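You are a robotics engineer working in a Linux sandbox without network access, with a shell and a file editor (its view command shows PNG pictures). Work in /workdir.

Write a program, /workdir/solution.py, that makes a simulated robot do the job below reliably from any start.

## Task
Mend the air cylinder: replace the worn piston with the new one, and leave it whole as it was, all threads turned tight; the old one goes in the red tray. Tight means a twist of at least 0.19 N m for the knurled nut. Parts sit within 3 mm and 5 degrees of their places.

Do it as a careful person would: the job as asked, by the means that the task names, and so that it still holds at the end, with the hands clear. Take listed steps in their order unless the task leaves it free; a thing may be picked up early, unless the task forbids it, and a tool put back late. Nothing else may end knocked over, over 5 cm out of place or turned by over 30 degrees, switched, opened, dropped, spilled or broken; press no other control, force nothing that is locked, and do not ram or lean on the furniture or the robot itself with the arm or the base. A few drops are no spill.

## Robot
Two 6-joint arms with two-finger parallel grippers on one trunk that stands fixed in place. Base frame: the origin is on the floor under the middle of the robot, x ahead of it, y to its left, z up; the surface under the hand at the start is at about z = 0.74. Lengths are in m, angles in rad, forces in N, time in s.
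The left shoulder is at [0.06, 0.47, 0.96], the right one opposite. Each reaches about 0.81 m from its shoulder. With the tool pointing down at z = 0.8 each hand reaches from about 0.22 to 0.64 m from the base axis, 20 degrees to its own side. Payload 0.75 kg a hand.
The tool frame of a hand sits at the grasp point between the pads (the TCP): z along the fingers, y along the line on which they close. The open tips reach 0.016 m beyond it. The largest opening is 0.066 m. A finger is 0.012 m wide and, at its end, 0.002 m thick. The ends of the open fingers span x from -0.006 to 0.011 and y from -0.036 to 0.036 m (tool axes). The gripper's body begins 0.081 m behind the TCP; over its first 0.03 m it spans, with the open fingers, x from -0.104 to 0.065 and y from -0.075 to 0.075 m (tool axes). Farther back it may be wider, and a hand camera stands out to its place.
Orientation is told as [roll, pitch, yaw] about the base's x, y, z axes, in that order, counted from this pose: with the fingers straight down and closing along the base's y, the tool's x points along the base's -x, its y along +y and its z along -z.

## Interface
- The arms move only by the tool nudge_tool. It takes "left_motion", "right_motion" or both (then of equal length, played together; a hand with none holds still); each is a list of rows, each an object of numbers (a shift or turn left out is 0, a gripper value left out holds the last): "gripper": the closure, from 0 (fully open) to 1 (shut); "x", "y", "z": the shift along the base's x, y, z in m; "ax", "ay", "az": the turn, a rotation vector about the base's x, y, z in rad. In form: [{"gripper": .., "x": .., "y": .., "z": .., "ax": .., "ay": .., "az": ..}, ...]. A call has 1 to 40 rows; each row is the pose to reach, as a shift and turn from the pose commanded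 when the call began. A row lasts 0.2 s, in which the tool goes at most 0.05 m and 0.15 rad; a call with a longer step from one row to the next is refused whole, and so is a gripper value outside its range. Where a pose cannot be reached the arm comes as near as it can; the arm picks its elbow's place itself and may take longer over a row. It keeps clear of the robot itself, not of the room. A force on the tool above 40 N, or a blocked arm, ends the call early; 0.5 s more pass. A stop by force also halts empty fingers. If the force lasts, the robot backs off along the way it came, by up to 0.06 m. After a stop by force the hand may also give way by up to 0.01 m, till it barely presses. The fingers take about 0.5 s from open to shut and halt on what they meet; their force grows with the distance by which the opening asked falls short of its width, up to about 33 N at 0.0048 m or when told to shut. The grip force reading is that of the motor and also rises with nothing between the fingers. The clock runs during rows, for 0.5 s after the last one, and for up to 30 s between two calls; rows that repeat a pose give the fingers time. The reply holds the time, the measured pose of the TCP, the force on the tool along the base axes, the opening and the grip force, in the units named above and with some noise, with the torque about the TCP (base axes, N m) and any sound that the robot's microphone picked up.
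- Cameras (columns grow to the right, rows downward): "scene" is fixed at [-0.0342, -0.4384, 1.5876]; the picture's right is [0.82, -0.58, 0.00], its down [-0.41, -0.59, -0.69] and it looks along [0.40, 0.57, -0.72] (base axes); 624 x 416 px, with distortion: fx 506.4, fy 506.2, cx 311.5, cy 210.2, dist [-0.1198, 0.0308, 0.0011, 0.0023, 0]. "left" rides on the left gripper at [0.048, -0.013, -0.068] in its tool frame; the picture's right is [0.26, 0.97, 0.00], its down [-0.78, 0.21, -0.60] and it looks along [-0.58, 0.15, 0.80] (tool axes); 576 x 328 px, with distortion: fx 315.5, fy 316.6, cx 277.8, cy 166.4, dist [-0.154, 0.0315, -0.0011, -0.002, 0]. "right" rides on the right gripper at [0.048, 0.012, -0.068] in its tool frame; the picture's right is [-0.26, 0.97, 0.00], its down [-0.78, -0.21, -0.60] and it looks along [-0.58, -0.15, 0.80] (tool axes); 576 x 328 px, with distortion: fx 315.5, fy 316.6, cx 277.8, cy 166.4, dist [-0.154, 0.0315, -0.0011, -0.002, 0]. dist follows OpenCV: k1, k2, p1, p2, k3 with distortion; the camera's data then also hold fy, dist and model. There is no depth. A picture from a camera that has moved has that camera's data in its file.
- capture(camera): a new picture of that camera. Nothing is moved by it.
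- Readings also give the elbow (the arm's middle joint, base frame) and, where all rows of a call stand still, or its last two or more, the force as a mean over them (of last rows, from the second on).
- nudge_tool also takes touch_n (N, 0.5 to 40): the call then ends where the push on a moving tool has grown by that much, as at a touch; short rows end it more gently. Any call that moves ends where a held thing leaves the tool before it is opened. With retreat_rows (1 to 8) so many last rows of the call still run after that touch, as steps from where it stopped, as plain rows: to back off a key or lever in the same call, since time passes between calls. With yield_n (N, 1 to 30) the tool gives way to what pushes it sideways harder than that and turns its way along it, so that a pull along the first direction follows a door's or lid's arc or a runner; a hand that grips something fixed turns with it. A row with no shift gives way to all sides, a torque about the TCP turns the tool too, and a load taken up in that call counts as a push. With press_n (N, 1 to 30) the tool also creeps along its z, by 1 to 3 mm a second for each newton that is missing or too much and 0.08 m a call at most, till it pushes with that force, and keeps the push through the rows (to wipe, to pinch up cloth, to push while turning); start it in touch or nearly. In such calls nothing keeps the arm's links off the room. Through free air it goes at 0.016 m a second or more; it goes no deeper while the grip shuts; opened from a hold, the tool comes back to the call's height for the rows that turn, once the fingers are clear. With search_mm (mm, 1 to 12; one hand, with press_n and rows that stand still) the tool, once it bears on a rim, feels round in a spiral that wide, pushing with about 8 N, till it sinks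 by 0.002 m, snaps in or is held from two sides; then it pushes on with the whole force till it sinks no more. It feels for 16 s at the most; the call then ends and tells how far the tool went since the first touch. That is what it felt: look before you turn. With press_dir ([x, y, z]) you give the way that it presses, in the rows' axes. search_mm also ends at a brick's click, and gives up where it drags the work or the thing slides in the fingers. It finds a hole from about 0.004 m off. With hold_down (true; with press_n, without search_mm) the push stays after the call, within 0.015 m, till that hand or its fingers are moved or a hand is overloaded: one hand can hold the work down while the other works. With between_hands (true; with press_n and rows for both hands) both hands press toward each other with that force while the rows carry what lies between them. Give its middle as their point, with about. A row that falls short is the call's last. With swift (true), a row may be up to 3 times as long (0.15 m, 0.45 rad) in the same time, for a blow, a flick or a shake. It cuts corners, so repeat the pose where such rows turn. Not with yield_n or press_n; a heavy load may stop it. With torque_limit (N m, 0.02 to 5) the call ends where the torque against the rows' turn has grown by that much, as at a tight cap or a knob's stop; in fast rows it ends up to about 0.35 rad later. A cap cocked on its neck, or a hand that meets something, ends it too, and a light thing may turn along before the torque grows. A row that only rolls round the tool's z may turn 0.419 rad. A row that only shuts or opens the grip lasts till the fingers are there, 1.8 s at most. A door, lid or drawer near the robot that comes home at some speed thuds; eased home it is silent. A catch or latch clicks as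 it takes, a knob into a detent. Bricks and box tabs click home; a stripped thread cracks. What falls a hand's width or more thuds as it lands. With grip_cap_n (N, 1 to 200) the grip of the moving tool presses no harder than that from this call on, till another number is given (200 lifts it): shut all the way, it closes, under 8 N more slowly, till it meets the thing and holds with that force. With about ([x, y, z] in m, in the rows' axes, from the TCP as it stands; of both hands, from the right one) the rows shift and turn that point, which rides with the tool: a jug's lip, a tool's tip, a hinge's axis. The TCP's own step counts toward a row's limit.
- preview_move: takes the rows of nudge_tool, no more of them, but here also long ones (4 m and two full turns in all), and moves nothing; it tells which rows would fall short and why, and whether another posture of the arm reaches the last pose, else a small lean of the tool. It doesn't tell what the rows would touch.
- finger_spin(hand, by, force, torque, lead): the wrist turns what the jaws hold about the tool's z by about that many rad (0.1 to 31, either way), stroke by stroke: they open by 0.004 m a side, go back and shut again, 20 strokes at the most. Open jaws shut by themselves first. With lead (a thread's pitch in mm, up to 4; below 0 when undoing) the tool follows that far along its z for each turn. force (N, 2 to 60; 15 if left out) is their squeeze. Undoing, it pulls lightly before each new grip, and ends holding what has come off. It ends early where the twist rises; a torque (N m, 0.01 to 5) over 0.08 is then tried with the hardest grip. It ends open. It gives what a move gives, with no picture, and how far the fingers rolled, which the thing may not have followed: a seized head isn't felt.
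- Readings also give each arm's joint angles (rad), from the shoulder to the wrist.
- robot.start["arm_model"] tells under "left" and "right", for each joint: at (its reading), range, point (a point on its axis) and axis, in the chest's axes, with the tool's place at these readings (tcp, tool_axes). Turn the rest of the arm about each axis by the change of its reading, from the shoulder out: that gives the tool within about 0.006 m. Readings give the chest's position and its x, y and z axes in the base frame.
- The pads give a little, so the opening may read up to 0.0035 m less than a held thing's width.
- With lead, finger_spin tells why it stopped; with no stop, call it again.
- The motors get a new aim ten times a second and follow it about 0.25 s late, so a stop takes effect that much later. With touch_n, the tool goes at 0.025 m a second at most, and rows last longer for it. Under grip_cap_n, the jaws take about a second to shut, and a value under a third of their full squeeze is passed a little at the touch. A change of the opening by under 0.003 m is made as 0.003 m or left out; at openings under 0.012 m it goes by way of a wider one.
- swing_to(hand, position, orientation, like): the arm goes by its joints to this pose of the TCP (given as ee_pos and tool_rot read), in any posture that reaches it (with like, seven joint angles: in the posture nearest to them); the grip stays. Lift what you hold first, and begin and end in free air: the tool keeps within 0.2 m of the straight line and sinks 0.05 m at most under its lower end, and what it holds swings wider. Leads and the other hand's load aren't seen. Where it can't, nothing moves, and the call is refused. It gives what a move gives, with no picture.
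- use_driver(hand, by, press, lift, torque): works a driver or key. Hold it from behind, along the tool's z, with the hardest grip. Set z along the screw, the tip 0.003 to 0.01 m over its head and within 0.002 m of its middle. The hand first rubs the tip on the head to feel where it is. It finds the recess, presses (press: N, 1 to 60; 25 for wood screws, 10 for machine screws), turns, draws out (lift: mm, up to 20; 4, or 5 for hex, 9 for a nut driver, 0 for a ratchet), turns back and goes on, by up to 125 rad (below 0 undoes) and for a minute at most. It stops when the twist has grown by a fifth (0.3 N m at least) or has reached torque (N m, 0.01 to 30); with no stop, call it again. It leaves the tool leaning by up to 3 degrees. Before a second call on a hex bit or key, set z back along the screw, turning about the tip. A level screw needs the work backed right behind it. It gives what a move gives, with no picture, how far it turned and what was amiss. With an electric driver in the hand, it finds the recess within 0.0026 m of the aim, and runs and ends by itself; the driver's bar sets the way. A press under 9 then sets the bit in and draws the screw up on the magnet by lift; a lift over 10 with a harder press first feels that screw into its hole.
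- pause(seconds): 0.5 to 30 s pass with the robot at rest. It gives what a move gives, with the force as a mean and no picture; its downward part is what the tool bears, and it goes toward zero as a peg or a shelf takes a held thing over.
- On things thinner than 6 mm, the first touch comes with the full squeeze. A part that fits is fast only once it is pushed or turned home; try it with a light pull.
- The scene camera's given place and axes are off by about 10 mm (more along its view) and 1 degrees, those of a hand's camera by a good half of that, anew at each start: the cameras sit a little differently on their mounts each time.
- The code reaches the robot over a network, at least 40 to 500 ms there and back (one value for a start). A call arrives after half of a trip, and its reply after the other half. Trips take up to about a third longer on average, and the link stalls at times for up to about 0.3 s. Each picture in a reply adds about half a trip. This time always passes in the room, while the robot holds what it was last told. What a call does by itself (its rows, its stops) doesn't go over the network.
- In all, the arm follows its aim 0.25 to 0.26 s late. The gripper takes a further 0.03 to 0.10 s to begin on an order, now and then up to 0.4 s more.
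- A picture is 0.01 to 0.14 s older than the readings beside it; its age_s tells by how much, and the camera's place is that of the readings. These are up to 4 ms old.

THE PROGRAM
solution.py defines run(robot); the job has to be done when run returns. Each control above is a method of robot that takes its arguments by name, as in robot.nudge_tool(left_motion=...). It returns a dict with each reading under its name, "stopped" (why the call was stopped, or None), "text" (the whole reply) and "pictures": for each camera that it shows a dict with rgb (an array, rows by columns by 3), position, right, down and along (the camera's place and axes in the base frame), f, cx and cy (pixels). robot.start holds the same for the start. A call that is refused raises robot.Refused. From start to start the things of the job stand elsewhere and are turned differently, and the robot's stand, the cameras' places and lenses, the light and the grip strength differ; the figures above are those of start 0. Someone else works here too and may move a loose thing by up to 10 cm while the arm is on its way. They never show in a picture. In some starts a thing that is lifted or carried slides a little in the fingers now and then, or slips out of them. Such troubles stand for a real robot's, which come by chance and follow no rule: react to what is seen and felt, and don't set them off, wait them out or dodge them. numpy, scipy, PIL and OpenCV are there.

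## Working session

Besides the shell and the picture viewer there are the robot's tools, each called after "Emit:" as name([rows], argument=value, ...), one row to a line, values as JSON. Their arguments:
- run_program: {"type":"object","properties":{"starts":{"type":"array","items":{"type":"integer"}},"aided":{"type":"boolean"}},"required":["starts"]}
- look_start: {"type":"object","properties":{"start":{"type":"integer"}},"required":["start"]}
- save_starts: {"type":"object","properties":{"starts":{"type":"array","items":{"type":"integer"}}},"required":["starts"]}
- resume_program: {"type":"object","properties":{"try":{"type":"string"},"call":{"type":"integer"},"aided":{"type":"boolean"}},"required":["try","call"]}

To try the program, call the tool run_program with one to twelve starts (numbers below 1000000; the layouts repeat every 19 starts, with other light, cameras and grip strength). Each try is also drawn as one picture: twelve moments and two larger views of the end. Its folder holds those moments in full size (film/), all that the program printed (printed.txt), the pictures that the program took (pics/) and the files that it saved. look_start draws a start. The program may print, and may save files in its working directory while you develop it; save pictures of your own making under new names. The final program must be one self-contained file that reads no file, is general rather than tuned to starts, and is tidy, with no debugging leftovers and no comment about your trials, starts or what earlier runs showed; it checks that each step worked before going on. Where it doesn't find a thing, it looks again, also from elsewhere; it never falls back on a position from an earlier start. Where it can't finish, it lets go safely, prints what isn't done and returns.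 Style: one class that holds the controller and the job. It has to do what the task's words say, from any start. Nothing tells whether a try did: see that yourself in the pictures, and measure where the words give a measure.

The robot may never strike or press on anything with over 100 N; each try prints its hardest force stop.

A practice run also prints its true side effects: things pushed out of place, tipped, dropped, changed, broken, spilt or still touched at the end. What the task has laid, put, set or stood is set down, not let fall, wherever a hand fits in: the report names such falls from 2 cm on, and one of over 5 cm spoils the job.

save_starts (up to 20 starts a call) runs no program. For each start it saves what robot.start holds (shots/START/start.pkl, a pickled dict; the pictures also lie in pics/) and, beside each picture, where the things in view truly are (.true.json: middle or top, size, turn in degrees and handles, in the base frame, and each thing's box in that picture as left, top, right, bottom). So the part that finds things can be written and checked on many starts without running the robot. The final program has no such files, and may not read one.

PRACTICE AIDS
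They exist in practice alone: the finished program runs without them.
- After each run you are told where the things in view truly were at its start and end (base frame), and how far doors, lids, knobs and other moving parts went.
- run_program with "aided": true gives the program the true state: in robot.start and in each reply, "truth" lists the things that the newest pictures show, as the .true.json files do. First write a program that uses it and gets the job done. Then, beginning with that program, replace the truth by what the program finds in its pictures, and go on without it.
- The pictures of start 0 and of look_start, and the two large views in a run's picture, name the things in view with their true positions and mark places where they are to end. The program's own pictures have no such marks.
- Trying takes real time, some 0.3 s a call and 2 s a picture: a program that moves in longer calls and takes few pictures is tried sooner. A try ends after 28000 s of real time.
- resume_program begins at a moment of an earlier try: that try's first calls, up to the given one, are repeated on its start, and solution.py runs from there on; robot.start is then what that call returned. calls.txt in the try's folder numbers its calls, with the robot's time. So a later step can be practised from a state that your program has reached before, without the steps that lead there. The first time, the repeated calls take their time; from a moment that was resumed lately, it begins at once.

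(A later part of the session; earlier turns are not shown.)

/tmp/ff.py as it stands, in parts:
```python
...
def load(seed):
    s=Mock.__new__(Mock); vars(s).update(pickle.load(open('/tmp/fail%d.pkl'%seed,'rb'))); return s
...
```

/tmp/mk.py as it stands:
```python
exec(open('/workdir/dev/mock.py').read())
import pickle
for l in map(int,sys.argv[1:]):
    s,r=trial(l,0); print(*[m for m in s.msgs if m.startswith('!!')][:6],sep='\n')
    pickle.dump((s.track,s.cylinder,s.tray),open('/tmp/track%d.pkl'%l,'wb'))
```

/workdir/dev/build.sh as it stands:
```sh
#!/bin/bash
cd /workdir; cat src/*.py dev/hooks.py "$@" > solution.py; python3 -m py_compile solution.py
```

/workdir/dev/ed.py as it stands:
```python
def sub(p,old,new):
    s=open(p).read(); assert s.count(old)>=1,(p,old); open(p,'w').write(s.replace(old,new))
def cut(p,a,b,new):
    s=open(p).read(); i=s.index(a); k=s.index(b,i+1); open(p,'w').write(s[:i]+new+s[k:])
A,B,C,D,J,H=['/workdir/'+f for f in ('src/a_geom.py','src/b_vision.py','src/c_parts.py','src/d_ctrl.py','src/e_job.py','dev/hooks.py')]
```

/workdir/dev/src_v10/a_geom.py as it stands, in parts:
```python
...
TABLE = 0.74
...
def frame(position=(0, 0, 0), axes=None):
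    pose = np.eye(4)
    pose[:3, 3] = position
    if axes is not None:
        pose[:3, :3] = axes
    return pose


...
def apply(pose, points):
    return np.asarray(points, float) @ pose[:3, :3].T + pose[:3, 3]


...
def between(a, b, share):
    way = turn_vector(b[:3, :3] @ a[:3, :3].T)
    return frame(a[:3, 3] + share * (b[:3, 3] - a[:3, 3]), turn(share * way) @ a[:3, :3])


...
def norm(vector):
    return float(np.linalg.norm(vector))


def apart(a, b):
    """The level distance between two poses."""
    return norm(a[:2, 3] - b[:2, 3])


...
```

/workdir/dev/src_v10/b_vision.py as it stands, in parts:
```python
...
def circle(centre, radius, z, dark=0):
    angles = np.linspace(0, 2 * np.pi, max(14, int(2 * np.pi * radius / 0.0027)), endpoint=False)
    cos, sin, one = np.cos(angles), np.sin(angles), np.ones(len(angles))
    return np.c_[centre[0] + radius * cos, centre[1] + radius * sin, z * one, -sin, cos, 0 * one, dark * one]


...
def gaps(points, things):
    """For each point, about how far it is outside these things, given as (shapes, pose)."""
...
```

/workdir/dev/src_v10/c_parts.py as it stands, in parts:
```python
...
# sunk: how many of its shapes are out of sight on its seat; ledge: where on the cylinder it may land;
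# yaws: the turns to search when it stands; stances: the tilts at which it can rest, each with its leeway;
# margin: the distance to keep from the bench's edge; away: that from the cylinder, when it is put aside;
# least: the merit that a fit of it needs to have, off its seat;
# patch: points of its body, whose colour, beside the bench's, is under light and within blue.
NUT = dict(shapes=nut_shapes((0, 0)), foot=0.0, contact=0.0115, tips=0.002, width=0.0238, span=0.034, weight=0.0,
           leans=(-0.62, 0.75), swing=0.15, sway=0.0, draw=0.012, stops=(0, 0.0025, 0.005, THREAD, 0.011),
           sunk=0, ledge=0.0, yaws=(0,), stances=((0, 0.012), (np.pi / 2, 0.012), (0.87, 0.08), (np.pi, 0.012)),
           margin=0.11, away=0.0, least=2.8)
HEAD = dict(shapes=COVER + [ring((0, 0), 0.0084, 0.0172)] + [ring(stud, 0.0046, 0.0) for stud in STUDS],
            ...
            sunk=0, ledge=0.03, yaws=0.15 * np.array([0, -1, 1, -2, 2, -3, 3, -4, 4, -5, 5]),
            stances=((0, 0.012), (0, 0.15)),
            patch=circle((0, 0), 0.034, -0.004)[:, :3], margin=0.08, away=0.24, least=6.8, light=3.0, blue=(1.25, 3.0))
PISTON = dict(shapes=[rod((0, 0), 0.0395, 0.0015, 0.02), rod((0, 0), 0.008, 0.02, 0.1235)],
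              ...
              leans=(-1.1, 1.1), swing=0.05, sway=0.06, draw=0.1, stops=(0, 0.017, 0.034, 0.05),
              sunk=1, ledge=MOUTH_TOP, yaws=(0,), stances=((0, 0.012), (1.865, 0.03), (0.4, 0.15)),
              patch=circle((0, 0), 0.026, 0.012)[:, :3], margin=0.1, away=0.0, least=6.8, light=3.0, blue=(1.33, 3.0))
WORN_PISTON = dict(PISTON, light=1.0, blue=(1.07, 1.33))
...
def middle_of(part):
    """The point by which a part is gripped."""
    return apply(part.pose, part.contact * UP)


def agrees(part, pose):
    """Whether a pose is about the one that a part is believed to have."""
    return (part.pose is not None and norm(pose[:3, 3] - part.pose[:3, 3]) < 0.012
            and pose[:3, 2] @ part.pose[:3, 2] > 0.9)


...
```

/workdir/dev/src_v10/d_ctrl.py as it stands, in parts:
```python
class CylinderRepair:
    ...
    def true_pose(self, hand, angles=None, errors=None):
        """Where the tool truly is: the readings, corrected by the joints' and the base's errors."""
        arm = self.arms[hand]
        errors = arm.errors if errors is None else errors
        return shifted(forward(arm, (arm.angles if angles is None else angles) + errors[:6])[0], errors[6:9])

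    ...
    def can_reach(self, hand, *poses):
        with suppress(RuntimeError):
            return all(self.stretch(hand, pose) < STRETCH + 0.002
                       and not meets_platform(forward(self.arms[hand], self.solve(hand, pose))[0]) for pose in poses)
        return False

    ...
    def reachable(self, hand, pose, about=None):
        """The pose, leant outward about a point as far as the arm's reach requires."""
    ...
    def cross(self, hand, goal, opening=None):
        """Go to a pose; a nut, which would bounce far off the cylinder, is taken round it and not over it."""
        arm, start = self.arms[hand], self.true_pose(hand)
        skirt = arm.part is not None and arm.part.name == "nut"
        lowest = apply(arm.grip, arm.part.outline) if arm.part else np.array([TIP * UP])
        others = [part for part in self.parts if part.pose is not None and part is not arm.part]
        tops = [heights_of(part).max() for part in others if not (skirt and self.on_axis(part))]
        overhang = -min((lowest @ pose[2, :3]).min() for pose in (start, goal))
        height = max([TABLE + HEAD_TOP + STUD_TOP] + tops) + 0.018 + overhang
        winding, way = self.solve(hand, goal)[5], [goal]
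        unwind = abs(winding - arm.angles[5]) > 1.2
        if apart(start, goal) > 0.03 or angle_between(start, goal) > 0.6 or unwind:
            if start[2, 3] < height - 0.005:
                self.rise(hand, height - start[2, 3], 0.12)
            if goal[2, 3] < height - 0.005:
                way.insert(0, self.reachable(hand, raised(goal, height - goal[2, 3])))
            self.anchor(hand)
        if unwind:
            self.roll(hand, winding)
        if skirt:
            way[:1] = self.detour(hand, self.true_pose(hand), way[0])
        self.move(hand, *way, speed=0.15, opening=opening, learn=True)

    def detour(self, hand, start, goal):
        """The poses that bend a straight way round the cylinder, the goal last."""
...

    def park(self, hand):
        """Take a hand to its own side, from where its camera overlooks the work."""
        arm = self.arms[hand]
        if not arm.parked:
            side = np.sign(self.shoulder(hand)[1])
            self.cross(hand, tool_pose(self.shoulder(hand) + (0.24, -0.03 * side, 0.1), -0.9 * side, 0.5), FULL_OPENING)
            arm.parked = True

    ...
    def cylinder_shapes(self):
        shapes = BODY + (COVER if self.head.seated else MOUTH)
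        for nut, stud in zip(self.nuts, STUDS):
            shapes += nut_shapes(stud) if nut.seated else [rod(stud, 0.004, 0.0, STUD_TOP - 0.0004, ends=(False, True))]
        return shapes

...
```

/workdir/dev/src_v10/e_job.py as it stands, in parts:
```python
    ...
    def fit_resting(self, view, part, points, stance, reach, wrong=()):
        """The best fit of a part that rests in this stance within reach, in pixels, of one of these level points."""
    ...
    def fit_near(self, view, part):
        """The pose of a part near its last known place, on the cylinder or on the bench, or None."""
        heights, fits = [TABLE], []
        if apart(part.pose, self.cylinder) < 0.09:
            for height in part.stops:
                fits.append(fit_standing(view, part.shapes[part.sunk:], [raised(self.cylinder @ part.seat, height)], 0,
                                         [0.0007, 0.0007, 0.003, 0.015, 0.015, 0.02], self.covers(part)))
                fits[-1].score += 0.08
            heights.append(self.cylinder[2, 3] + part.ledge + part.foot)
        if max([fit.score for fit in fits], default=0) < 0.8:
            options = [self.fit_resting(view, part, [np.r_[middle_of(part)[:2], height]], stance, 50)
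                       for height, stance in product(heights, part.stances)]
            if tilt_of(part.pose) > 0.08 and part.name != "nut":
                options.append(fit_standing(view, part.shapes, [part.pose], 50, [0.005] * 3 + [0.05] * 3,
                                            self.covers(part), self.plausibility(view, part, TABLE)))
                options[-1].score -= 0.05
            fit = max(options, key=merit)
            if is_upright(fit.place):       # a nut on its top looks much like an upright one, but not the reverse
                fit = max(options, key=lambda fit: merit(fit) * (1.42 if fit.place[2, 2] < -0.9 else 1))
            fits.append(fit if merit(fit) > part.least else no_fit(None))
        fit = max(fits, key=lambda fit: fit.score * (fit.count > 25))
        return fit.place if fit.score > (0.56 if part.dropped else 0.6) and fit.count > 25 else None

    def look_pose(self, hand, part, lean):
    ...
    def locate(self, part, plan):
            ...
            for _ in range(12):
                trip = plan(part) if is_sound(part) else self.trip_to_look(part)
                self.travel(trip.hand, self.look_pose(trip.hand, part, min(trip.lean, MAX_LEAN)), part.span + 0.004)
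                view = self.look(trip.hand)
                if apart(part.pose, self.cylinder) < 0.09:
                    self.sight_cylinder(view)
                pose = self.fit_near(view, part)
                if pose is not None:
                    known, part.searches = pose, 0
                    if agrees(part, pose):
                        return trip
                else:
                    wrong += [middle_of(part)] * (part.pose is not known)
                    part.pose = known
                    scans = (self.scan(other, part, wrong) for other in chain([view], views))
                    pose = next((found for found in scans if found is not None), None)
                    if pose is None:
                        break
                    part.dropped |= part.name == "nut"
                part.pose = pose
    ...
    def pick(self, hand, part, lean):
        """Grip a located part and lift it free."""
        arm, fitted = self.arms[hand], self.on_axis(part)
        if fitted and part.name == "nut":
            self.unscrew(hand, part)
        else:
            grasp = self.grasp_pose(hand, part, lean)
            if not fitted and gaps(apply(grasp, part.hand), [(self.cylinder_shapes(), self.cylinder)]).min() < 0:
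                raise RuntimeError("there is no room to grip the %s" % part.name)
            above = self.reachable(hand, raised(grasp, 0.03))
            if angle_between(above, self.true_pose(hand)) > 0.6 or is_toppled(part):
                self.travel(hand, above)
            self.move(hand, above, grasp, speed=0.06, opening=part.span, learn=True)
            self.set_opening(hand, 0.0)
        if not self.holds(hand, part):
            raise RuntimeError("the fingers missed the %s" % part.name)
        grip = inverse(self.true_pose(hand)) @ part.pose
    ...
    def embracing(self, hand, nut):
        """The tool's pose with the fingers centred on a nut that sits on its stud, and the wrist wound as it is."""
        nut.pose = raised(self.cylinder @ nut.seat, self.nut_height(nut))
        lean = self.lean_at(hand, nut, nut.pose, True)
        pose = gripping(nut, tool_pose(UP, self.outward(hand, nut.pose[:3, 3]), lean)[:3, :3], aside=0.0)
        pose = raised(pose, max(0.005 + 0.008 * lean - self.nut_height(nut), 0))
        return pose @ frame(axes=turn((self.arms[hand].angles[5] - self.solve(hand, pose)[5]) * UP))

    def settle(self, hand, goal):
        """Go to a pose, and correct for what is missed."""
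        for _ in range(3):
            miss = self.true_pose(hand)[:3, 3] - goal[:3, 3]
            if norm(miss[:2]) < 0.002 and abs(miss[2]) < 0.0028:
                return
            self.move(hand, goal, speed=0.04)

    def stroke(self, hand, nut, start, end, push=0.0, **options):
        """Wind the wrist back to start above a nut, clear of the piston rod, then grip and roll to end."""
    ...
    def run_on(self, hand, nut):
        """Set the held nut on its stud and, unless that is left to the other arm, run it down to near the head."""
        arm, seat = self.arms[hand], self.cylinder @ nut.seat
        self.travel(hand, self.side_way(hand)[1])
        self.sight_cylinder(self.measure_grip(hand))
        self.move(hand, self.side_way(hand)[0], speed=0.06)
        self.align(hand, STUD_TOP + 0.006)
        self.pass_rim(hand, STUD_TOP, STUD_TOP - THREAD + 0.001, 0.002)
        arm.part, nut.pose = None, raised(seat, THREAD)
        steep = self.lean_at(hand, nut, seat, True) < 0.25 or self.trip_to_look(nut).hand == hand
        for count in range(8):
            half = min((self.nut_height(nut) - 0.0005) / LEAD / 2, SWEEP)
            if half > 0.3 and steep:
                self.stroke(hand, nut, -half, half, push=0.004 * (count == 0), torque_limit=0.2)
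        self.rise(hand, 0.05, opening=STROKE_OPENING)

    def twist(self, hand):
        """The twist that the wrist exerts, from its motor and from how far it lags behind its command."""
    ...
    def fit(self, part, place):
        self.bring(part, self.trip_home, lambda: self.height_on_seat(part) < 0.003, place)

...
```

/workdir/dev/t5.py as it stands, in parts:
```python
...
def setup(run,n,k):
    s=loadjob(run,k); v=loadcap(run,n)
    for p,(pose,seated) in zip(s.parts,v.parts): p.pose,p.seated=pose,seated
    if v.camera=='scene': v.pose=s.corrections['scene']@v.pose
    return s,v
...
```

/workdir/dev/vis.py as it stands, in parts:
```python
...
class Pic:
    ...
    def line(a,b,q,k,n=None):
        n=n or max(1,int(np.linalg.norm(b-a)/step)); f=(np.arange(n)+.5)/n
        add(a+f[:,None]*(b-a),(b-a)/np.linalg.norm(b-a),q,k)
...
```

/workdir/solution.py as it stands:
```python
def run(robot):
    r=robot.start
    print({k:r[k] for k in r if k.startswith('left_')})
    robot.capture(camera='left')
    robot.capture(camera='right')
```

View /tmp/m.png

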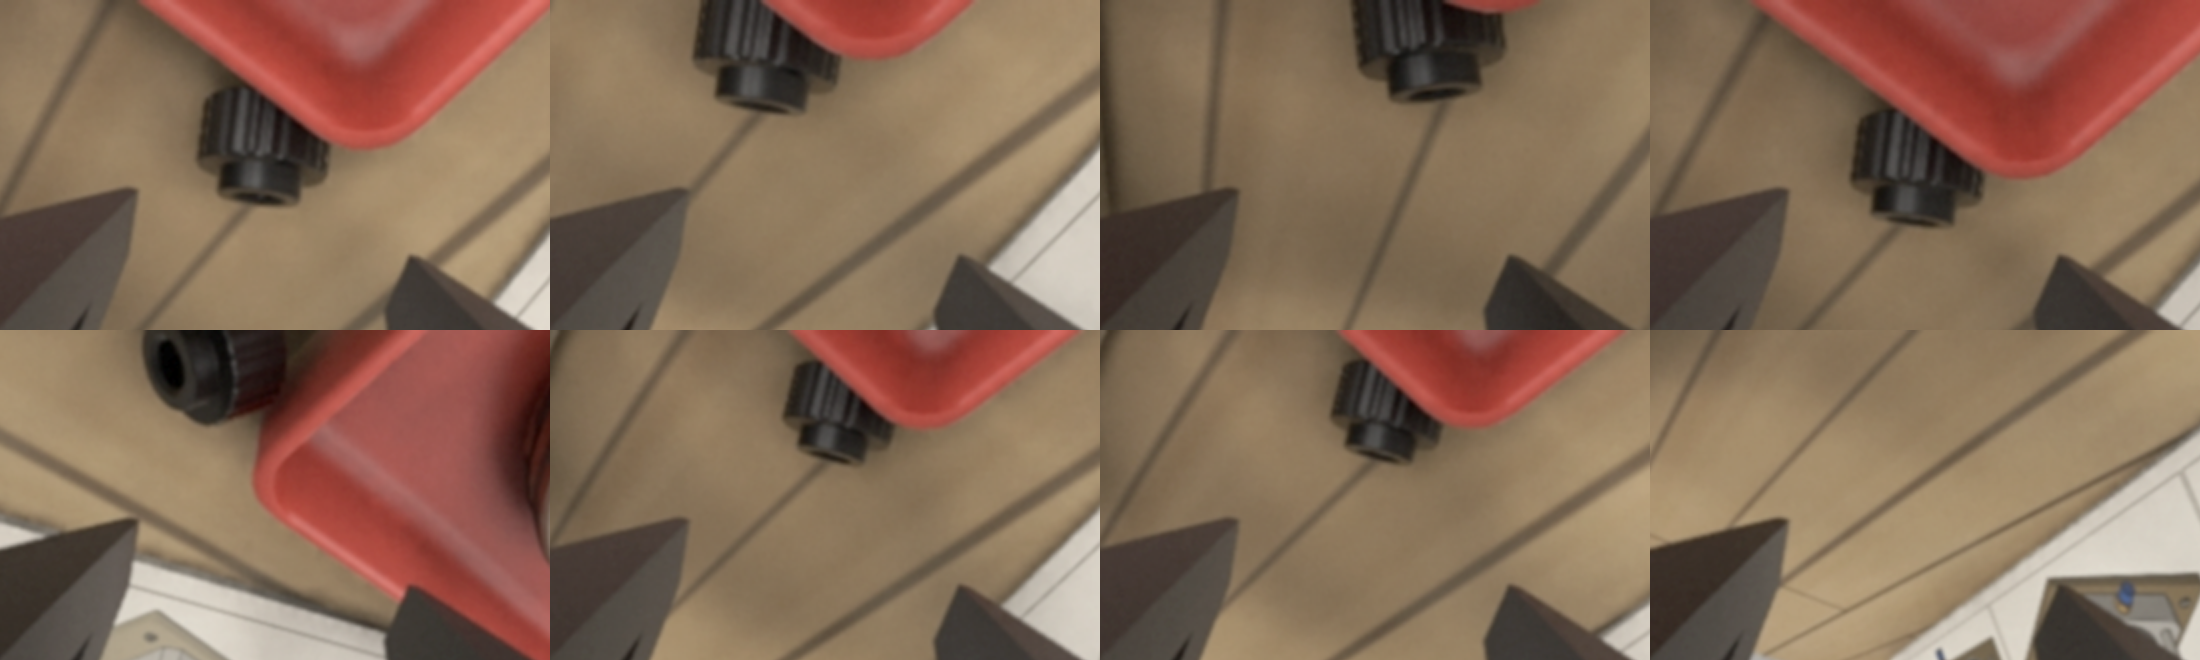

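```bash
cd /workdir; cat > /tmp/e.py <<'E'
exec(open('/workdir/dev/ed.py').read())
sub(C,'''# yaws: the turns to search when it stands; stances: the tilts at which it can rest, each with its leeway;
''','''# yaws: the turns to search when it stands; stances: the tilts at which it can rest, each with its leeway;
# props: more of these, for when it has fallen against something;
''')
sub(C,'''           margin=0.11, away=0.0, least=2.8)''','''           props=((0.45, 0.15), (2.0, 0.15), (2.45, 0.15)), margin=0.11, away=0.0, least=2.8)''')
sub(C,'''            stances=((0, 0.012), (0, 0.15)),
''','''            stances=((0, 0.012), (0, 0.15)), props=(),
''')
sub(C,'''(1.865, 0.03), (0.4, 0.15)),
''','''(1.865, 0.03), (0.4, 0.15)), props=(),
''')
sub(J,'''                       for height, stance in product(heights, part.stances)]
''','''                       for height, stance in product(heights, part.stances)]
            if part.dropped and max(option.score for option in options) < 0.65:
                options += [self.fit_resting(view, part, [np.r_[middle_of(part)[:2], TABLE]], stance, 50)
                            for stance in part.props]
''')
sub(J,'''        return fit.place if fit.score > (0.56 if part.dropped else 0.6) and fit.count > 25 else None
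''','''        enough = 0.6 if not part.dropped else 0.44 if part.name == "nut" else 0.56
        return fit.place if fit.score > enough and fit.count > 25 else None
''')
sub(J,'''            if not fitted and gaps(apply(grasp, part.hand), [(self.cylinder_shapes(), self.cylinder)]).min() < 0:
                raise''','''            room = gaps(apply(grasp, part.hand), [(self.cylinder_shapes(), self.cylinder)]).min()
            if not fitted and (room < 0 or not self.can_reach(hand, grasp)):
                raise''')
sub(J,'''                self.stroke(hand, nut, -half, half, push=0.004 * (count == 0), torque_limit=0.2)
''','''                self.stroke(hand, nut, -half, half, push=0.004 * (count == 0), torque_limit=0.2)
                if not count:               # till it has caught the thread, a nut may climb as it turns
                    self.settle(hand, self.embracing(hand, nut))
''')
sub(D,'''            way[:1] = self.detour(hand, self.true_pose(hand), way[0])
''','''            way[:1] = self.way_round(hand, self.true_pose(hand), way[0])
''')
sub(D,'''    def park(self, hand):''','''    def way_round(self, hand, start, goal):
        """A detour; behind the cylinder if a nut that fell in front of it would be too near the robot to grip."""
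        way = self.detour(hand, start, goal)
        if min([pose[0, 3] for pose in way[:-1]], default=np.inf) > 0.29:
            return way
        middle = between(start, goal, 0.5)
        behind = self.reachable(hand, frame(np.r_[self.cylinder[:2, 3] + (0.095, 0), middle[2, 3]], middle[:3, :3]))
        return self.detour(hand, start, behind) + self.detour(hand, behind, goal)

    def park(self, hand):''')
E
python3 /tmp/e.py
cat > /tmp/reg.py <<'E'
exec(open('/workdir/dev/t5.py').read())
import re
cases=[]
for f in sorted(glob.glob('/workdir/runs/03[02-7]_start*/dev.log')):
    run=f.split('/')[3]; on=False
    for l in open(f):
        if 'RECOVER the nut slipped' in l or 'came off a nut' in l: on=True
        if on and 'located nut' in l: on=False
        m=re.match(r' #(\d+) near nut (\[\(.*\)\]) (.*)',l)
        if on and m: cases.append((run,int(m[1]),m[3]))
k=int(sys.argv[1])
for run,n,old in cases[k::2]:
    ls=sorted(glob.glob('/workdir/runs/%s/l*.pkl'%run),key=lambda f:int(f.split('/l')[-1][:-4])); ls=[f for f in ls if int(f.split('/l')[-1][:-4])<n]
    s,v=setup(run,n,ls[-1].split('/')[-1][:-4])
    p=min([q for q in s.nuts if not q.seated],key=lambda q:apart(q.pose,v.tool)); p.dropped=True
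    out=[]
    for props in ((),NUT['props']):
        p.props=props; r=s.fit_near(v,p)
        if r is None: out.append('None'); continue
        c=apply(r,(0,0,.0085))+s.shift; T=[t for t in v.truth or [] if t['name']=='knurled nut' and 'centre' in t]
        t=min(T,key=lambda t:norm(t['centre']-c)) if T else None
        out.append('e%.0f t%d/%s'%(norm(c-t['centre'])*1e3,np.degrees(np.arccos(r[2,2])),t['tilt']) if t else '?')
    m=re.search(r'err \[(.*)\] tilt (.*)',old)
    print(run[:3],run[9:],n,'was','None' if 'NONE' in old else 'e%.0f t%s'%(norm(np.array(m[1].split(),float)),m[2]) if m else old,'|',*out,sep=' ',flush=True)
E
(python3 /tmp/reg.py 0 > /tmp/o1 2>&1 & python3 /tmp/reg.py 1 > /tmp/o2 2>&1; wait); cat /tmp/o1 /tmp/o2 | sort -k1,1 -k2,2n -k3,3n | grep -v 'was None | None None' ; cat /tmp/o1 /tmp/o2 | grep -c 'was None | None None'
```

```text
030 1 117 was e1 t179.7/180 | e1 t179/180 e1 t179/180
030 1 119 was e2 t179.8/180 | e2 t179/180 e2 t179/180
030 1 143 was None | e2 t90/90 e2 t90/90
030 1 227 was None | e2 t90/90 e2 t90/90
030 1 320 was e5 t89.7/90 | e2 t90/90 e2 t90/90
030 1 322 was None | e2 t90/90 e2 t90/90
030 1 338 was e2 t89.7/90 | e5 t89/90 e5 t89/90
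030 1 343 was e2 t90.0/90 | e3 t90/90 e3 t90/90
030 1 753 was e1 t0.1/0 | e1 t0/0 e1 t0/0
030 4 427 was e3 t0.1/0 | e3 t0/0 e3 t0/0
030 8 417 was e2 t0.0/0 | e2 t0/0 e2 t0/0
030 9 571 was e1 t0.0/0 | e0 t0/0 e0 t0/0
030 18 208 was e1 t0.1/0 | e1 t0/0 e1 t0/0
030 18 224 was e0 t0.1/0 | e0 t0/0 e0 t0/0
030 18 549 was e1 t179.7/180 | e2 t179/180 e2 t179/180
030 18 555 was e2 t179.9/180 | e2 t179/180 e2 t179/180
030 18 647 was None | e1 t0/0 e1 t0/0
030 18 654 was None | e1 t0/0 e1 t0/0
030 18 685 was e1 t0.0/0 | e1 t0/0 e1 t0/0
032 0 164 was e2 t0.1/0 | e2 t0/0 e2 t0/0
032 0 166 was e2 t0.1/0 | e2 t0/0 e2 t0/0
032 0 278 was e2 t45.8/45 | e2 t46/45 e2 t46/45
032 0 292 was None | e3 t50/45 e4 t26/45
032 0 297 was e3 t45.2/45 | e3 t45/45 e3 t45/45
032 0 302 was None | e3 t48/45 e3 t27/45
032 0 338 was e3 t45.5/45 | e3 t45/45 e3 t45/45
032 0 347 was None | e3 t47/45 e3 t47/45
032 0 352 was e2 t46.6/45 | e2 t46/45 e2 t46/45
032 0 357 was e2 t45.2/45 | e2 t45/45 e2 t45/45
032 4 111 was e4 t0.1/180 | e3 t179/180 e3 t179/180
032 4 744 was e1 t0.4/0 | e1 t0/0 e1 t0/0
032 11 382 was e1 t0.0/0 | e1 t0/0 e1 t0/0
032 13 250 was None | e2 t0/0 e2 t0/0
032 13 252 was None | e2 t0/0 e2 t0/0
032 13 261 was None | e1 t0/0 e1 t0/0
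032 13 301 was None | None e222 t101/0
032 13 326 was None | e2 t0/0 e2 t0/0
032 13 335 was None | e2 t0/0 e2 t0/0
032 13 381 was None | e2 t0/0 e2 t0/0
032 18 156 was e1 t180.0/180 | e1 t179/180 e1 t179/180
032 18 160 was e2 t179.8/180 | e2 t179/180 e2 t179/180
033 105 116 was e1 t0.1/0 | e1 t0/0 e1 t0/0
033 107 106 was e1 t0.3/0 | e1 t0/0 e1 t0/0
034 114 527 was e2 t90.1/90 | e2 t90/90 e2 t90/90
034 114 536 was e3 t90.1/90 | e3 t90/90 e3 t90/90
034 116 467 was e2 t90.0/90 | e2 t89/90 e2 t89/90
034 116 472 was e3 t89.9/90 | e3 t89/90 e3 t89/90
035 116 514 was e3 t179.9/180 | e3 t179/180 e3 t179/180
035 116 519 was e4 t179.8/180 | e4 t179/180 e4 t179/180
035 143 265 was e2 t0.0/0 | e2 t0/0 e2 t0/0
035 145 181 was e5 t0.1/180 | e3 t179/180 e3 t179/180
035 145 220 was e3 t0.0/0 | e3 t0/0 e3 t0/0
035 145 670 was e0 t0.1/0 | e0 t0/0 e0 t0/0
035 147 254 was e3 t0.0/0 | e3 t0/0 e3 t0/0
037 152 480 was e3 t0.1/0 | e3 t0/0 e3 t0/0
037 152 485 was e1 t0.2/0 | e1 t0/0 e1 t0/0
037 153 225 was e2 t179.9/180 | e2 t179/180 e2 t179/180
037 153 229 was e2 t179.9/180 | e2 t179/180 e2 t179/180
037 153 518 was e2 t0.1/0 | e2 t0/0 e2 t0/0
037 154 155 was e2 t0.1/0 | e2 t0/0 e2 t0/0
037 158 473 was None | None e1 t139/135
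037 158 482 was None | None e2 t136/135
037 158 484 was e3 t50.7/135 | None e2 t138/135
037 158 486 was None | None e3 t113/135
037 158 531 was e5 t48.2/135 | e5 t48/135 e2 t136/135
037 158 536 was None | None e4 t116/135
037 158 562 was None | None e5 t116/135
037 158 582 was None | None e1 t138/135
037 158 623 was e6 t48.3/135 | e6 t48/135 e2 t19/135
037 158 628 was None | None e4 t116/135
037 158 662 was None | None e3 t115/135
037 158 682 was None | None e1 t138/135
037 158 713 was None | None e1 t138/135
037 158 745 was None | None e3 t139/135
037 158 782 was None | None e3 t114/135
037 158 802 was None | e5 t56/135 e1 t138/135
037 158 834 was e5 t48.4/135 | e5 t48/135 e2 t20/135
037 158 839 was None | None e4 t115/135
037 158 853 was None | e6 t45/135 e3 t19/135
037 158 886 was None | None e1 t136/135
037 158 888 was None | None e5 t115/135
037 158 912 was None | None e2 t138/135
037 158 936 was None | None e1 t138/135
037 158 957 was None | None e1 t138/135
037 158 981 was None | None e1 t137/135
037 158 983 was None | None e7 t116/135
037 158 1006 was None | None e1 t138/135
037 158 1041 was None | e2 t53/135 e3 t117/135
037 158 1076 was None | None e4 t115/135
037 158 1102 was None | None e1 t138/135
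037 165 116 was e1 t0.2/0 | e1 t0/0 e1 t0/0
037 165 229 was e1 t179.8/180 | e1 t179/180 e1 t179/180
037 165 233 was e1 t179.8/180 | e1 t179/180 e1 t179/180
119
```

```bash
cd /workdir; sed -i 's/props=((0.45, 0.15), (2.0, 0.15), (2.45, 0.15))/props=((2.0, 0.15), (2.3, 0.15), (2.6, 0.15))/' src/c_parts.py; (python3 /tmp/reg.py 0 > /tmp/o1 2>&1 & python3 /tmp/reg.py 1 > /tmp/o2 2>&1; wait); cat /tmp/o1 /tmp/o2 | sort -k1,1 -k2,2n -k3,3n | grep -v 'None None' | awk '$(NF)!=$(NF-2)' | cut -d' ' -f1-3,4- | sed 's/was.*| //' | paste - - ; cd runs/032_start13/caps; python3 /workdir/dev/mont.py /tmp/m.png 1 1.3 0301_*.png
```

```text
032 13 301 None e222 t101/0	037 158 482 None e2 t127/135
037 158 484 None e2 t125/135	037 158 486 None e3 t113/135
037 158 531 e5 t48/135 e3 t136/135	037 158 536 None e4 t116/135
037 158 562 None e5 t116/135	037 158 582 None e1 t131/135
037 158 623 e6 t48/135 e1 t137/135	037 158 628 None e4 t116/135
037 158 662 None e3 t115/135	037 158 682 None e1 t131/135
037 158 713 None e1 t133/135	037 158 745 None e1 t111/135
037 158 782 None e3 t114/135	037 158 802 e5 t56/135 e2 t131/135
037 158 839 None e4 t115/135	037 158 853 e6 t45/135 e1 t137/135
037 158 886 None e2 t124/135	037 158 888 None e5 t115/135
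037 158 912 None e2 t126/135	037 158 936 None e3 t115/135
037 158 957 None e1 t131/135	037 158 981 None e2 t124/135
037 158 983 None e7 t116/135	037 158 1006 None e4 t147/135
037 158 1041 e2 t53/135 e3 t117/135	037 158 1076 None e4 t115/135
037 158 1102 None e1 t131/135	037 158 1143 None e1 t133/135
```

View /tmp/m.png

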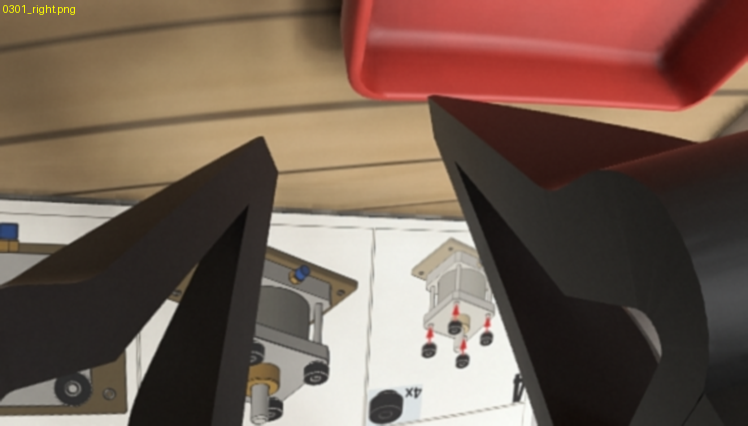

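```bash
cd /workdir; cat > /tmp/e.py <<'E'
exec(open('/workdir/dev/ed.py').read())
sub(J,'''        enough = 0.6 if not part.dropped else 0.44 if part.name == "nut" else 0.56
''','''        enough = 0.44 if part.props and part.searches else 0.56 if part.dropped else 0.6
''')
sub(J,'''                    known, part.searches = pose, 0
                    if agrees(part, pose):
                        return trip
''','''                    known = pose
                    if agrees(part, pose):
                        part.searches = 0
                        return trip
''')
E
python3 /tmp/e.py; (python3 /tmp/mk.py 0 2 5 17 4 7 > /tmp/o1 2>&1 & python3 /tmp/mk.py 10 15 3 6 1 18 > /tmp/o2 2>&1; wait); cat /tmp/o1 /tmp/o2 | grep -v '^$'; python3 - <<'E'
import pickle,numpy as np,cv2
ims=[]
for l in (0,2,5,17,4,10):
    tr,cyl,tray=pickle.load(open('/tmp/track%d.pkl'%l,'rb')); im=np.full((400,500,3),255,np.uint8)
    P=lambda p:(int(250-p[1]*700),int(200-p[0]*700))
    cv2.rectangle(im,P((.056,.072)),P((-.056,-.072)),(0,0,0),1); cv2.line(im,P((.25-cyl[0,3],-1)),P((.25-cyl[0,3],1)),(0,0,255),1)
    for n,p in tr:
        if n=='nut': cv2.circle(im,P(p),1,(200,80,0),-1)
    cv2.putText(im,str(l),(5,25),0,.8,(0,0,0),2); ims.append(im)
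cv2.imwrite('/tmp/m.png',np.vstack([np.hstack(ims[:3]),np.hstack(ims[3:])]))
E
```

```text
== layout 0 seed 0 drops () ok clock 1252 picks 12 cpu 36
== layout 2 seed 0 drops () ok clock 1240 picks 12 cpu 38
== layout 5 seed 0 drops () ok clock 1240 picks 12 cpu 36
== layout 17 seed 0 drops () ok clock 1298 picks 13 cpu 37
== layout 4 seed 0 drops () ok clock 1245 picks 12 cpu 45
== layout 7 seed 0 drops () ok clock 1258 picks 12 cpu 47
== layout 10 seed 0 drops () ok clock 1224 picks 12 cpu 37
== layout 15 seed 0 drops () ok clock 1235 picks 12 cpu 40
== layout 3 seed 0 drops () ok clock 1293 picks 12 cpu 41
== layout 6 seed 0 drops () ok clock 1289 picks 12 cpu 39
== layout 1 seed 0 drops () ok clock 1320 picks 14 cpu 42
== layout 18 seed 0 drops () ok clock 1321 picks 14 cpu 44
```

View /tmp/m.png

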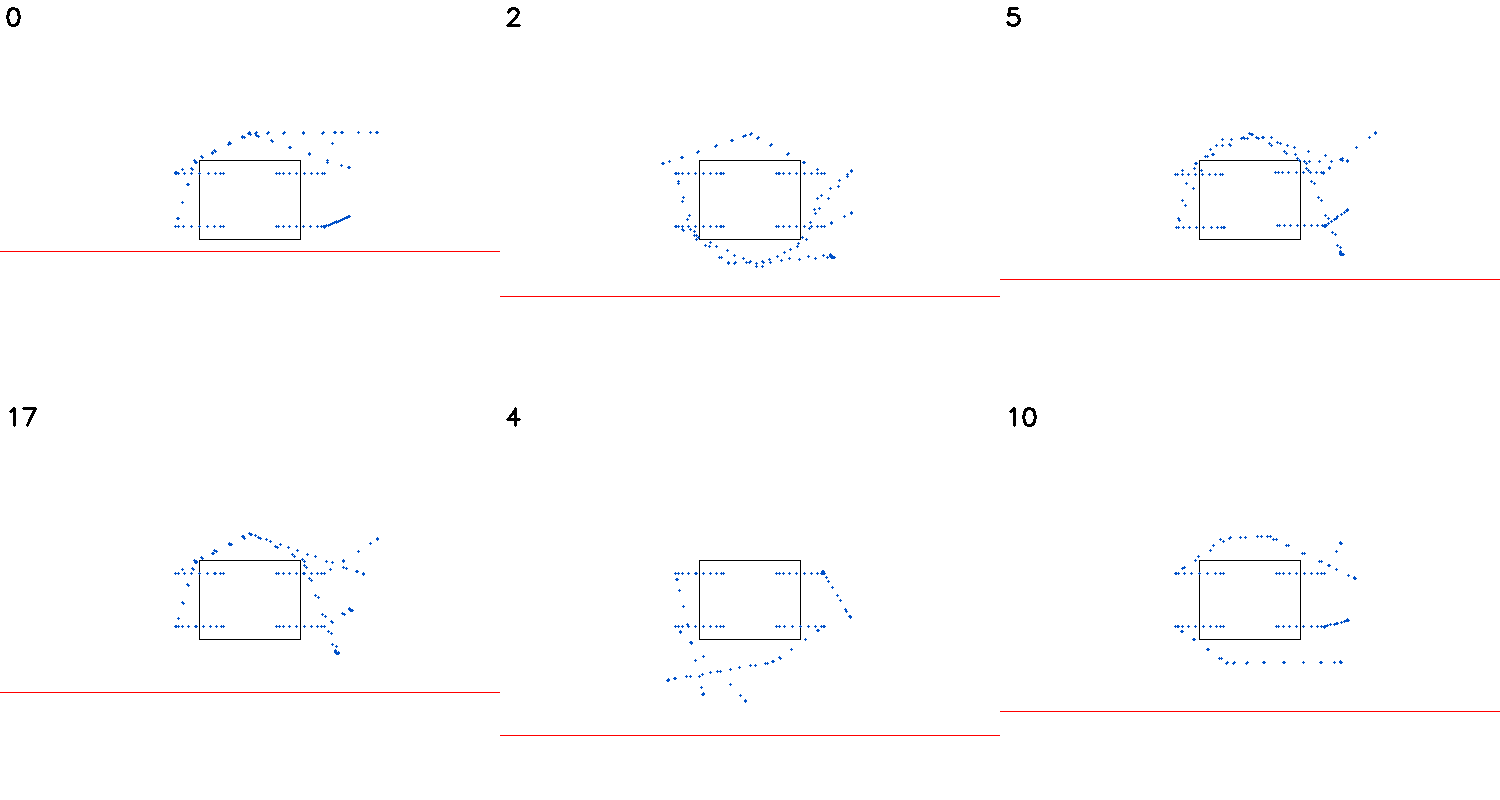

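```bash
cd /workdir; for s in 153 154 165; do echo "--- $s"; grep '^!!' runs/037_start$s/dev.log | cut -c1-190; done
```

```text
--- 153
!! #210 t=539.9 nudge_tool | stopped in row 23 (right hand): the held thing left the tool; the commanded pose is now the measured one
!! RECOVER the nut slipped out of the fingers | persist attempt put_aside set_down set_down travel cross move follow follow send
!! #509 t=1179.8 nudge_tool | stopped in row 5 (right hand): the held thing left the tool; the commanded pose is now the measured one
!! RECOVER the nut slipped out of the fingers | persist attempt run_on travel cross rise rise move follow follow send
!! #574 t=1321.7 nudge_tool | stopped in row 5 (right hand): the torque grew by the amount asked; the commanded pose is now the measured one
--- 154
!! #149 t=411.5 nudge_tool | heard: thud / stopped in row 5 (right hand): the held thing left the tool; the commanded pose is now the measured one
!! RECOVER the nut slipped out of the fingers | persist attempt put_aside set_down set_down travel cross roll send
--- 165
!! #96 t=233.0 nudge_tool | stopped in row 6 (right hand): the held thing left the tool; the commanded pose is now the measured one
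!! RECOVER the right arm was held up | persist attempt pick unscrew rise rise move follow follow
!! #108 t=253.4 nudge_tool | stopped in row 6 (right hand): the held thing left the tool; the commanded pose is now the measured one
!! RECOVER the fingers came off a nut | persist attempt pick unscrew stroke stroke
!! #218 t=521.7 nudge_tool | heard: thud / stopped in row 10 (right hand): the held thing left the tool; the commanded pose is now the measured one
!! RECOVER the nut slipped out of the fingers | persist attempt pick move follow follow send
!! RECOVER there is no room to grip the nut | persist attempt pick
!! RECOVER there is no room to grip the nut | persist attempt pick
!! RECOVER a pose is out of the right arm's reach | persist attempt put_aside set_down set_down travel cross move follow follow solve
```

```bash
cd /workdir; sed -n '/#9[0-9] /,/#12[0-9] /p' runs/037_start165/dev.log | sed 's/\[(.*)\] //' | cut -c1-170 | head -22; echo ...; sed -n '/#218 /,/#3[0-9][0-9] .*located/p' runs/037_start165/dev.log | sed 's/\[(.*)\] //' | cut -c1-170 | head -40
```

```text
  #91 r stroke -2.9 h=7.0 pos -1.1 -0.4 26.3 | tilt 0.00 q7 -2.88 | lag 0 8 -2 -2 -2 -16 | F -4.5 -3.6 -0.3 Mz -0.05 | open 0.0236 32.7
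  #95 r stroke -2.9 h=7.5 pos -0.0 0.2 26.6 | tilt 0.00 q7 -2.90 | lag 1 5 0 -3 1 -3 | F 0.8 0.4 -0.1 Mz 0.03 | open 0.0236 33.3
!! #96 t=233.0 nudge_tool | stopped in row 6 (right hand): the held thing left the tool; the commanded pose is now the measured one
!! RECOVER the right arm was held up | persist attempt pick unscrew rise rise move follow follow
  #104 sight right True 0.78 382 0.1 0.3 0.3 -0.0 0.2 -3.7
 #104 near nut [-37.7 -38.4   7.5] err [ 0.2 -0.3 -0. ] tilt 0.2/0
 #104 located nut right lean 0.00 [ -31.6 -112.3  -98. ]
!! #108 t=253.4 nudge_tool | stopped in row 6 (right hand): the held thing left the tool; the commanded pose is now the measured one
  #109 r stroke -2.9 h=7.5 pos -15.5 14.0 27.5 | tilt 0.02 q7 1.09 | lag 0 0 0 0 0 -2 | F -0.2 -0.8 -0.9 Mz -0.01 | open 0.0 25.7
!! RECOVER the fingers came off a nut | persist attempt pick unscrew stroke stroke
  #116 sight right True 0.79 385 0.2 0.1 0.1 -1.1 0.0 -2.2
 #116 near nut [-37.7 -38.6   7.7] err [ 0.2 -0.6  0.2] tilt 0.2/0
 #116 located nut right lean 0.00 [ -31.6 -112.3  -98. ]
  #120 r stroke -2.9 h=7.5 pos 0.4 -0.0 25.4 | tilt 0.00 q7 -2.89 | lag 2 2 0 -1 4 -6 | F 1.5 2.3 -0.4 Mz -0.01 | open 0.0232 32.8
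...
!! #218 t=521.7 nudge_tool | heard: thud / stopped in row 10 (right hand): the held thing left the tool; the commanded pose is now the measured one
!! RECOVER the nut slipped out of the fingers | persist attempt pick move follow follow send
 #229 near nut [-48.7 106.2 -80.5] err [-0.8  0.2  1. ] tilt 179.8/180
 #233 near nut [-48.4 105.5 -80.4] err [-0.4 -0.5  1.1] tilt 179.8/180
 #233 located nut left lean 0.00 [-48.7 106.2 -80.5]
!! RECOVER there is no room to grip the nut | persist attempt pick
 #241 near nut [-48.4 105.8 -80.5] err [-0.4 -0.2  1. ] tilt 179.9/180
 #241 located nut left lean 0.00 [-48.4 105.5 -80.4]
!! RECOVER there is no room to grip the nut | persist attempt pick
 #252 near nut [-50.  105.3 -80.4] err [-2.  -0.7  1.1] tilt 179.9/180
 #252 located nut right lean 0.00 [-48.4 105.8 -80.5]
  #258 r rise 0.032 pos -0.1 0.9 30.5 | tilt 0.75 q7 1.86 | lag 0 -6 6 -6 1 4 | F 0.3 1.2 -1.8 Mz 0.1 | open 0.0232 32.8
  #259 grip nut 0.63 46 19 contact [3.9 0.3 8.6] axis [0.772 0.018] at [-51.6 107.  -42.5] err [-4.8  0.1  8.1] tilt 172.1/180 F [0.3, 1.2, -1.8]
 #261 set_down nut [ -91.6 -122.3  -98. ] clear 37.1
  #265 grip nut 0.57 41 19 contact [ 6.9  0.5 13.9] axis [0.712 0.024] at [ -87.  -126.5  -50.5] err [ 1.1 -1.4  2.1] tilt 99.2/102 F [-0.8, 0.1, 0.4]
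  #266 r release z=2.0 tip 1.73 pos 358.1 -238.8 762.3 | tilt 0.62 q7 0.73 | lag -5 14 -3 5 -7 -4 | F -3.8 -2.0 6.7 Mz 0.07 | open 0.0232 32.7
 #273 near nut [ -83.4 -131.5  -85.6] err [ 1.6 -0.6  0.4] tilt 90.0/90
 #273 located nut right lean 0.00 [ -84.9 -129.3  -81.2]
  #276 r rise 0.032 pos 0.2 1.0 28.9 | tilt 0.74 q7 2.51 | lag 0 -10 6 -1 3 -2 | F 0.5 0.2 -2.0 Mz 0.02 | open 0.0232 32.9
  #277 grip nut 0.84 49 7 contact [3.3 0.1 6.5] axis [0.732 0.004] at [ -83.5 -129.7  -56.1] err [ 0.5 -0.8  1. ] tilt 89.6/90 F [0.5, 0.2, -2.0]
 #279 set_down nut [ -71.6 -122.3  -98. ] clear 29.6
!! RECOVER a pose is out of the right arm's reach | persist attempt put_aside set_down set_down travel cross move follow follow solve
  #283 r rise 0.020 pos -0.1 1.4 17.9 | tilt 0.73 q7 -2.36 | lag 0 -8 2 -3 5 -2 | F -0.5 -1.3 -0.9 Mz 0.06 | open 0.0232 33.5
  #284 grip nut 0.76 45 7 contact [3.3 0.  6.4] axis [0.738 0.006] at [ -91.4 -129.2   66.7] err [ 0.6 -0.5  0.5] tilt 55.6/56 F [-0.5, -1.3, -0.9]
 #286 set_down nut [  -1.6 -192.3  -98. ] clear 29.3
  #290 grip nut 0.81 47 7 contact [3.3 0.1 6.4] axis [0.736 0.008] at [   0.5 -192.9  -61.6] err [ 1.9 -0.5 -0.3] tilt 11.6/11 F [-3.3, -0.6, -0.3]
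  #291 r release z=-0.4 tip 0.20 pos 446.1 -298.3 755.6 | tilt 0.63 q7 0.05 | lag 1 2 4 4 -10 0 | F -4.2 -1.2 4.2 Mz 0.04 | open 0.0232 33.1
 #300 near nut [   0.9 -192.3  -98.3] err [ 1.9 -0.3 -0.8] tilt 0.1/0
 #300 located nut right lean 0.00 [   0.9 -192.4  -96.9]
```

```bash
cd /workdir; dev/build.sh dev/full.py; cat dev/full.py; awk 'length>120' src/*.py | wc -l; python3 -m pyflakes <(cat src/*.py) 2>&1 | head
```

```text
def run(robot):
    j=Dev(robot); j.truth=robot.start.get('truth')
    with suppress(Abort): j.run()
    log('END',j.n,j.reading['clock'])
0
python3.13: No module named pyflakes
```

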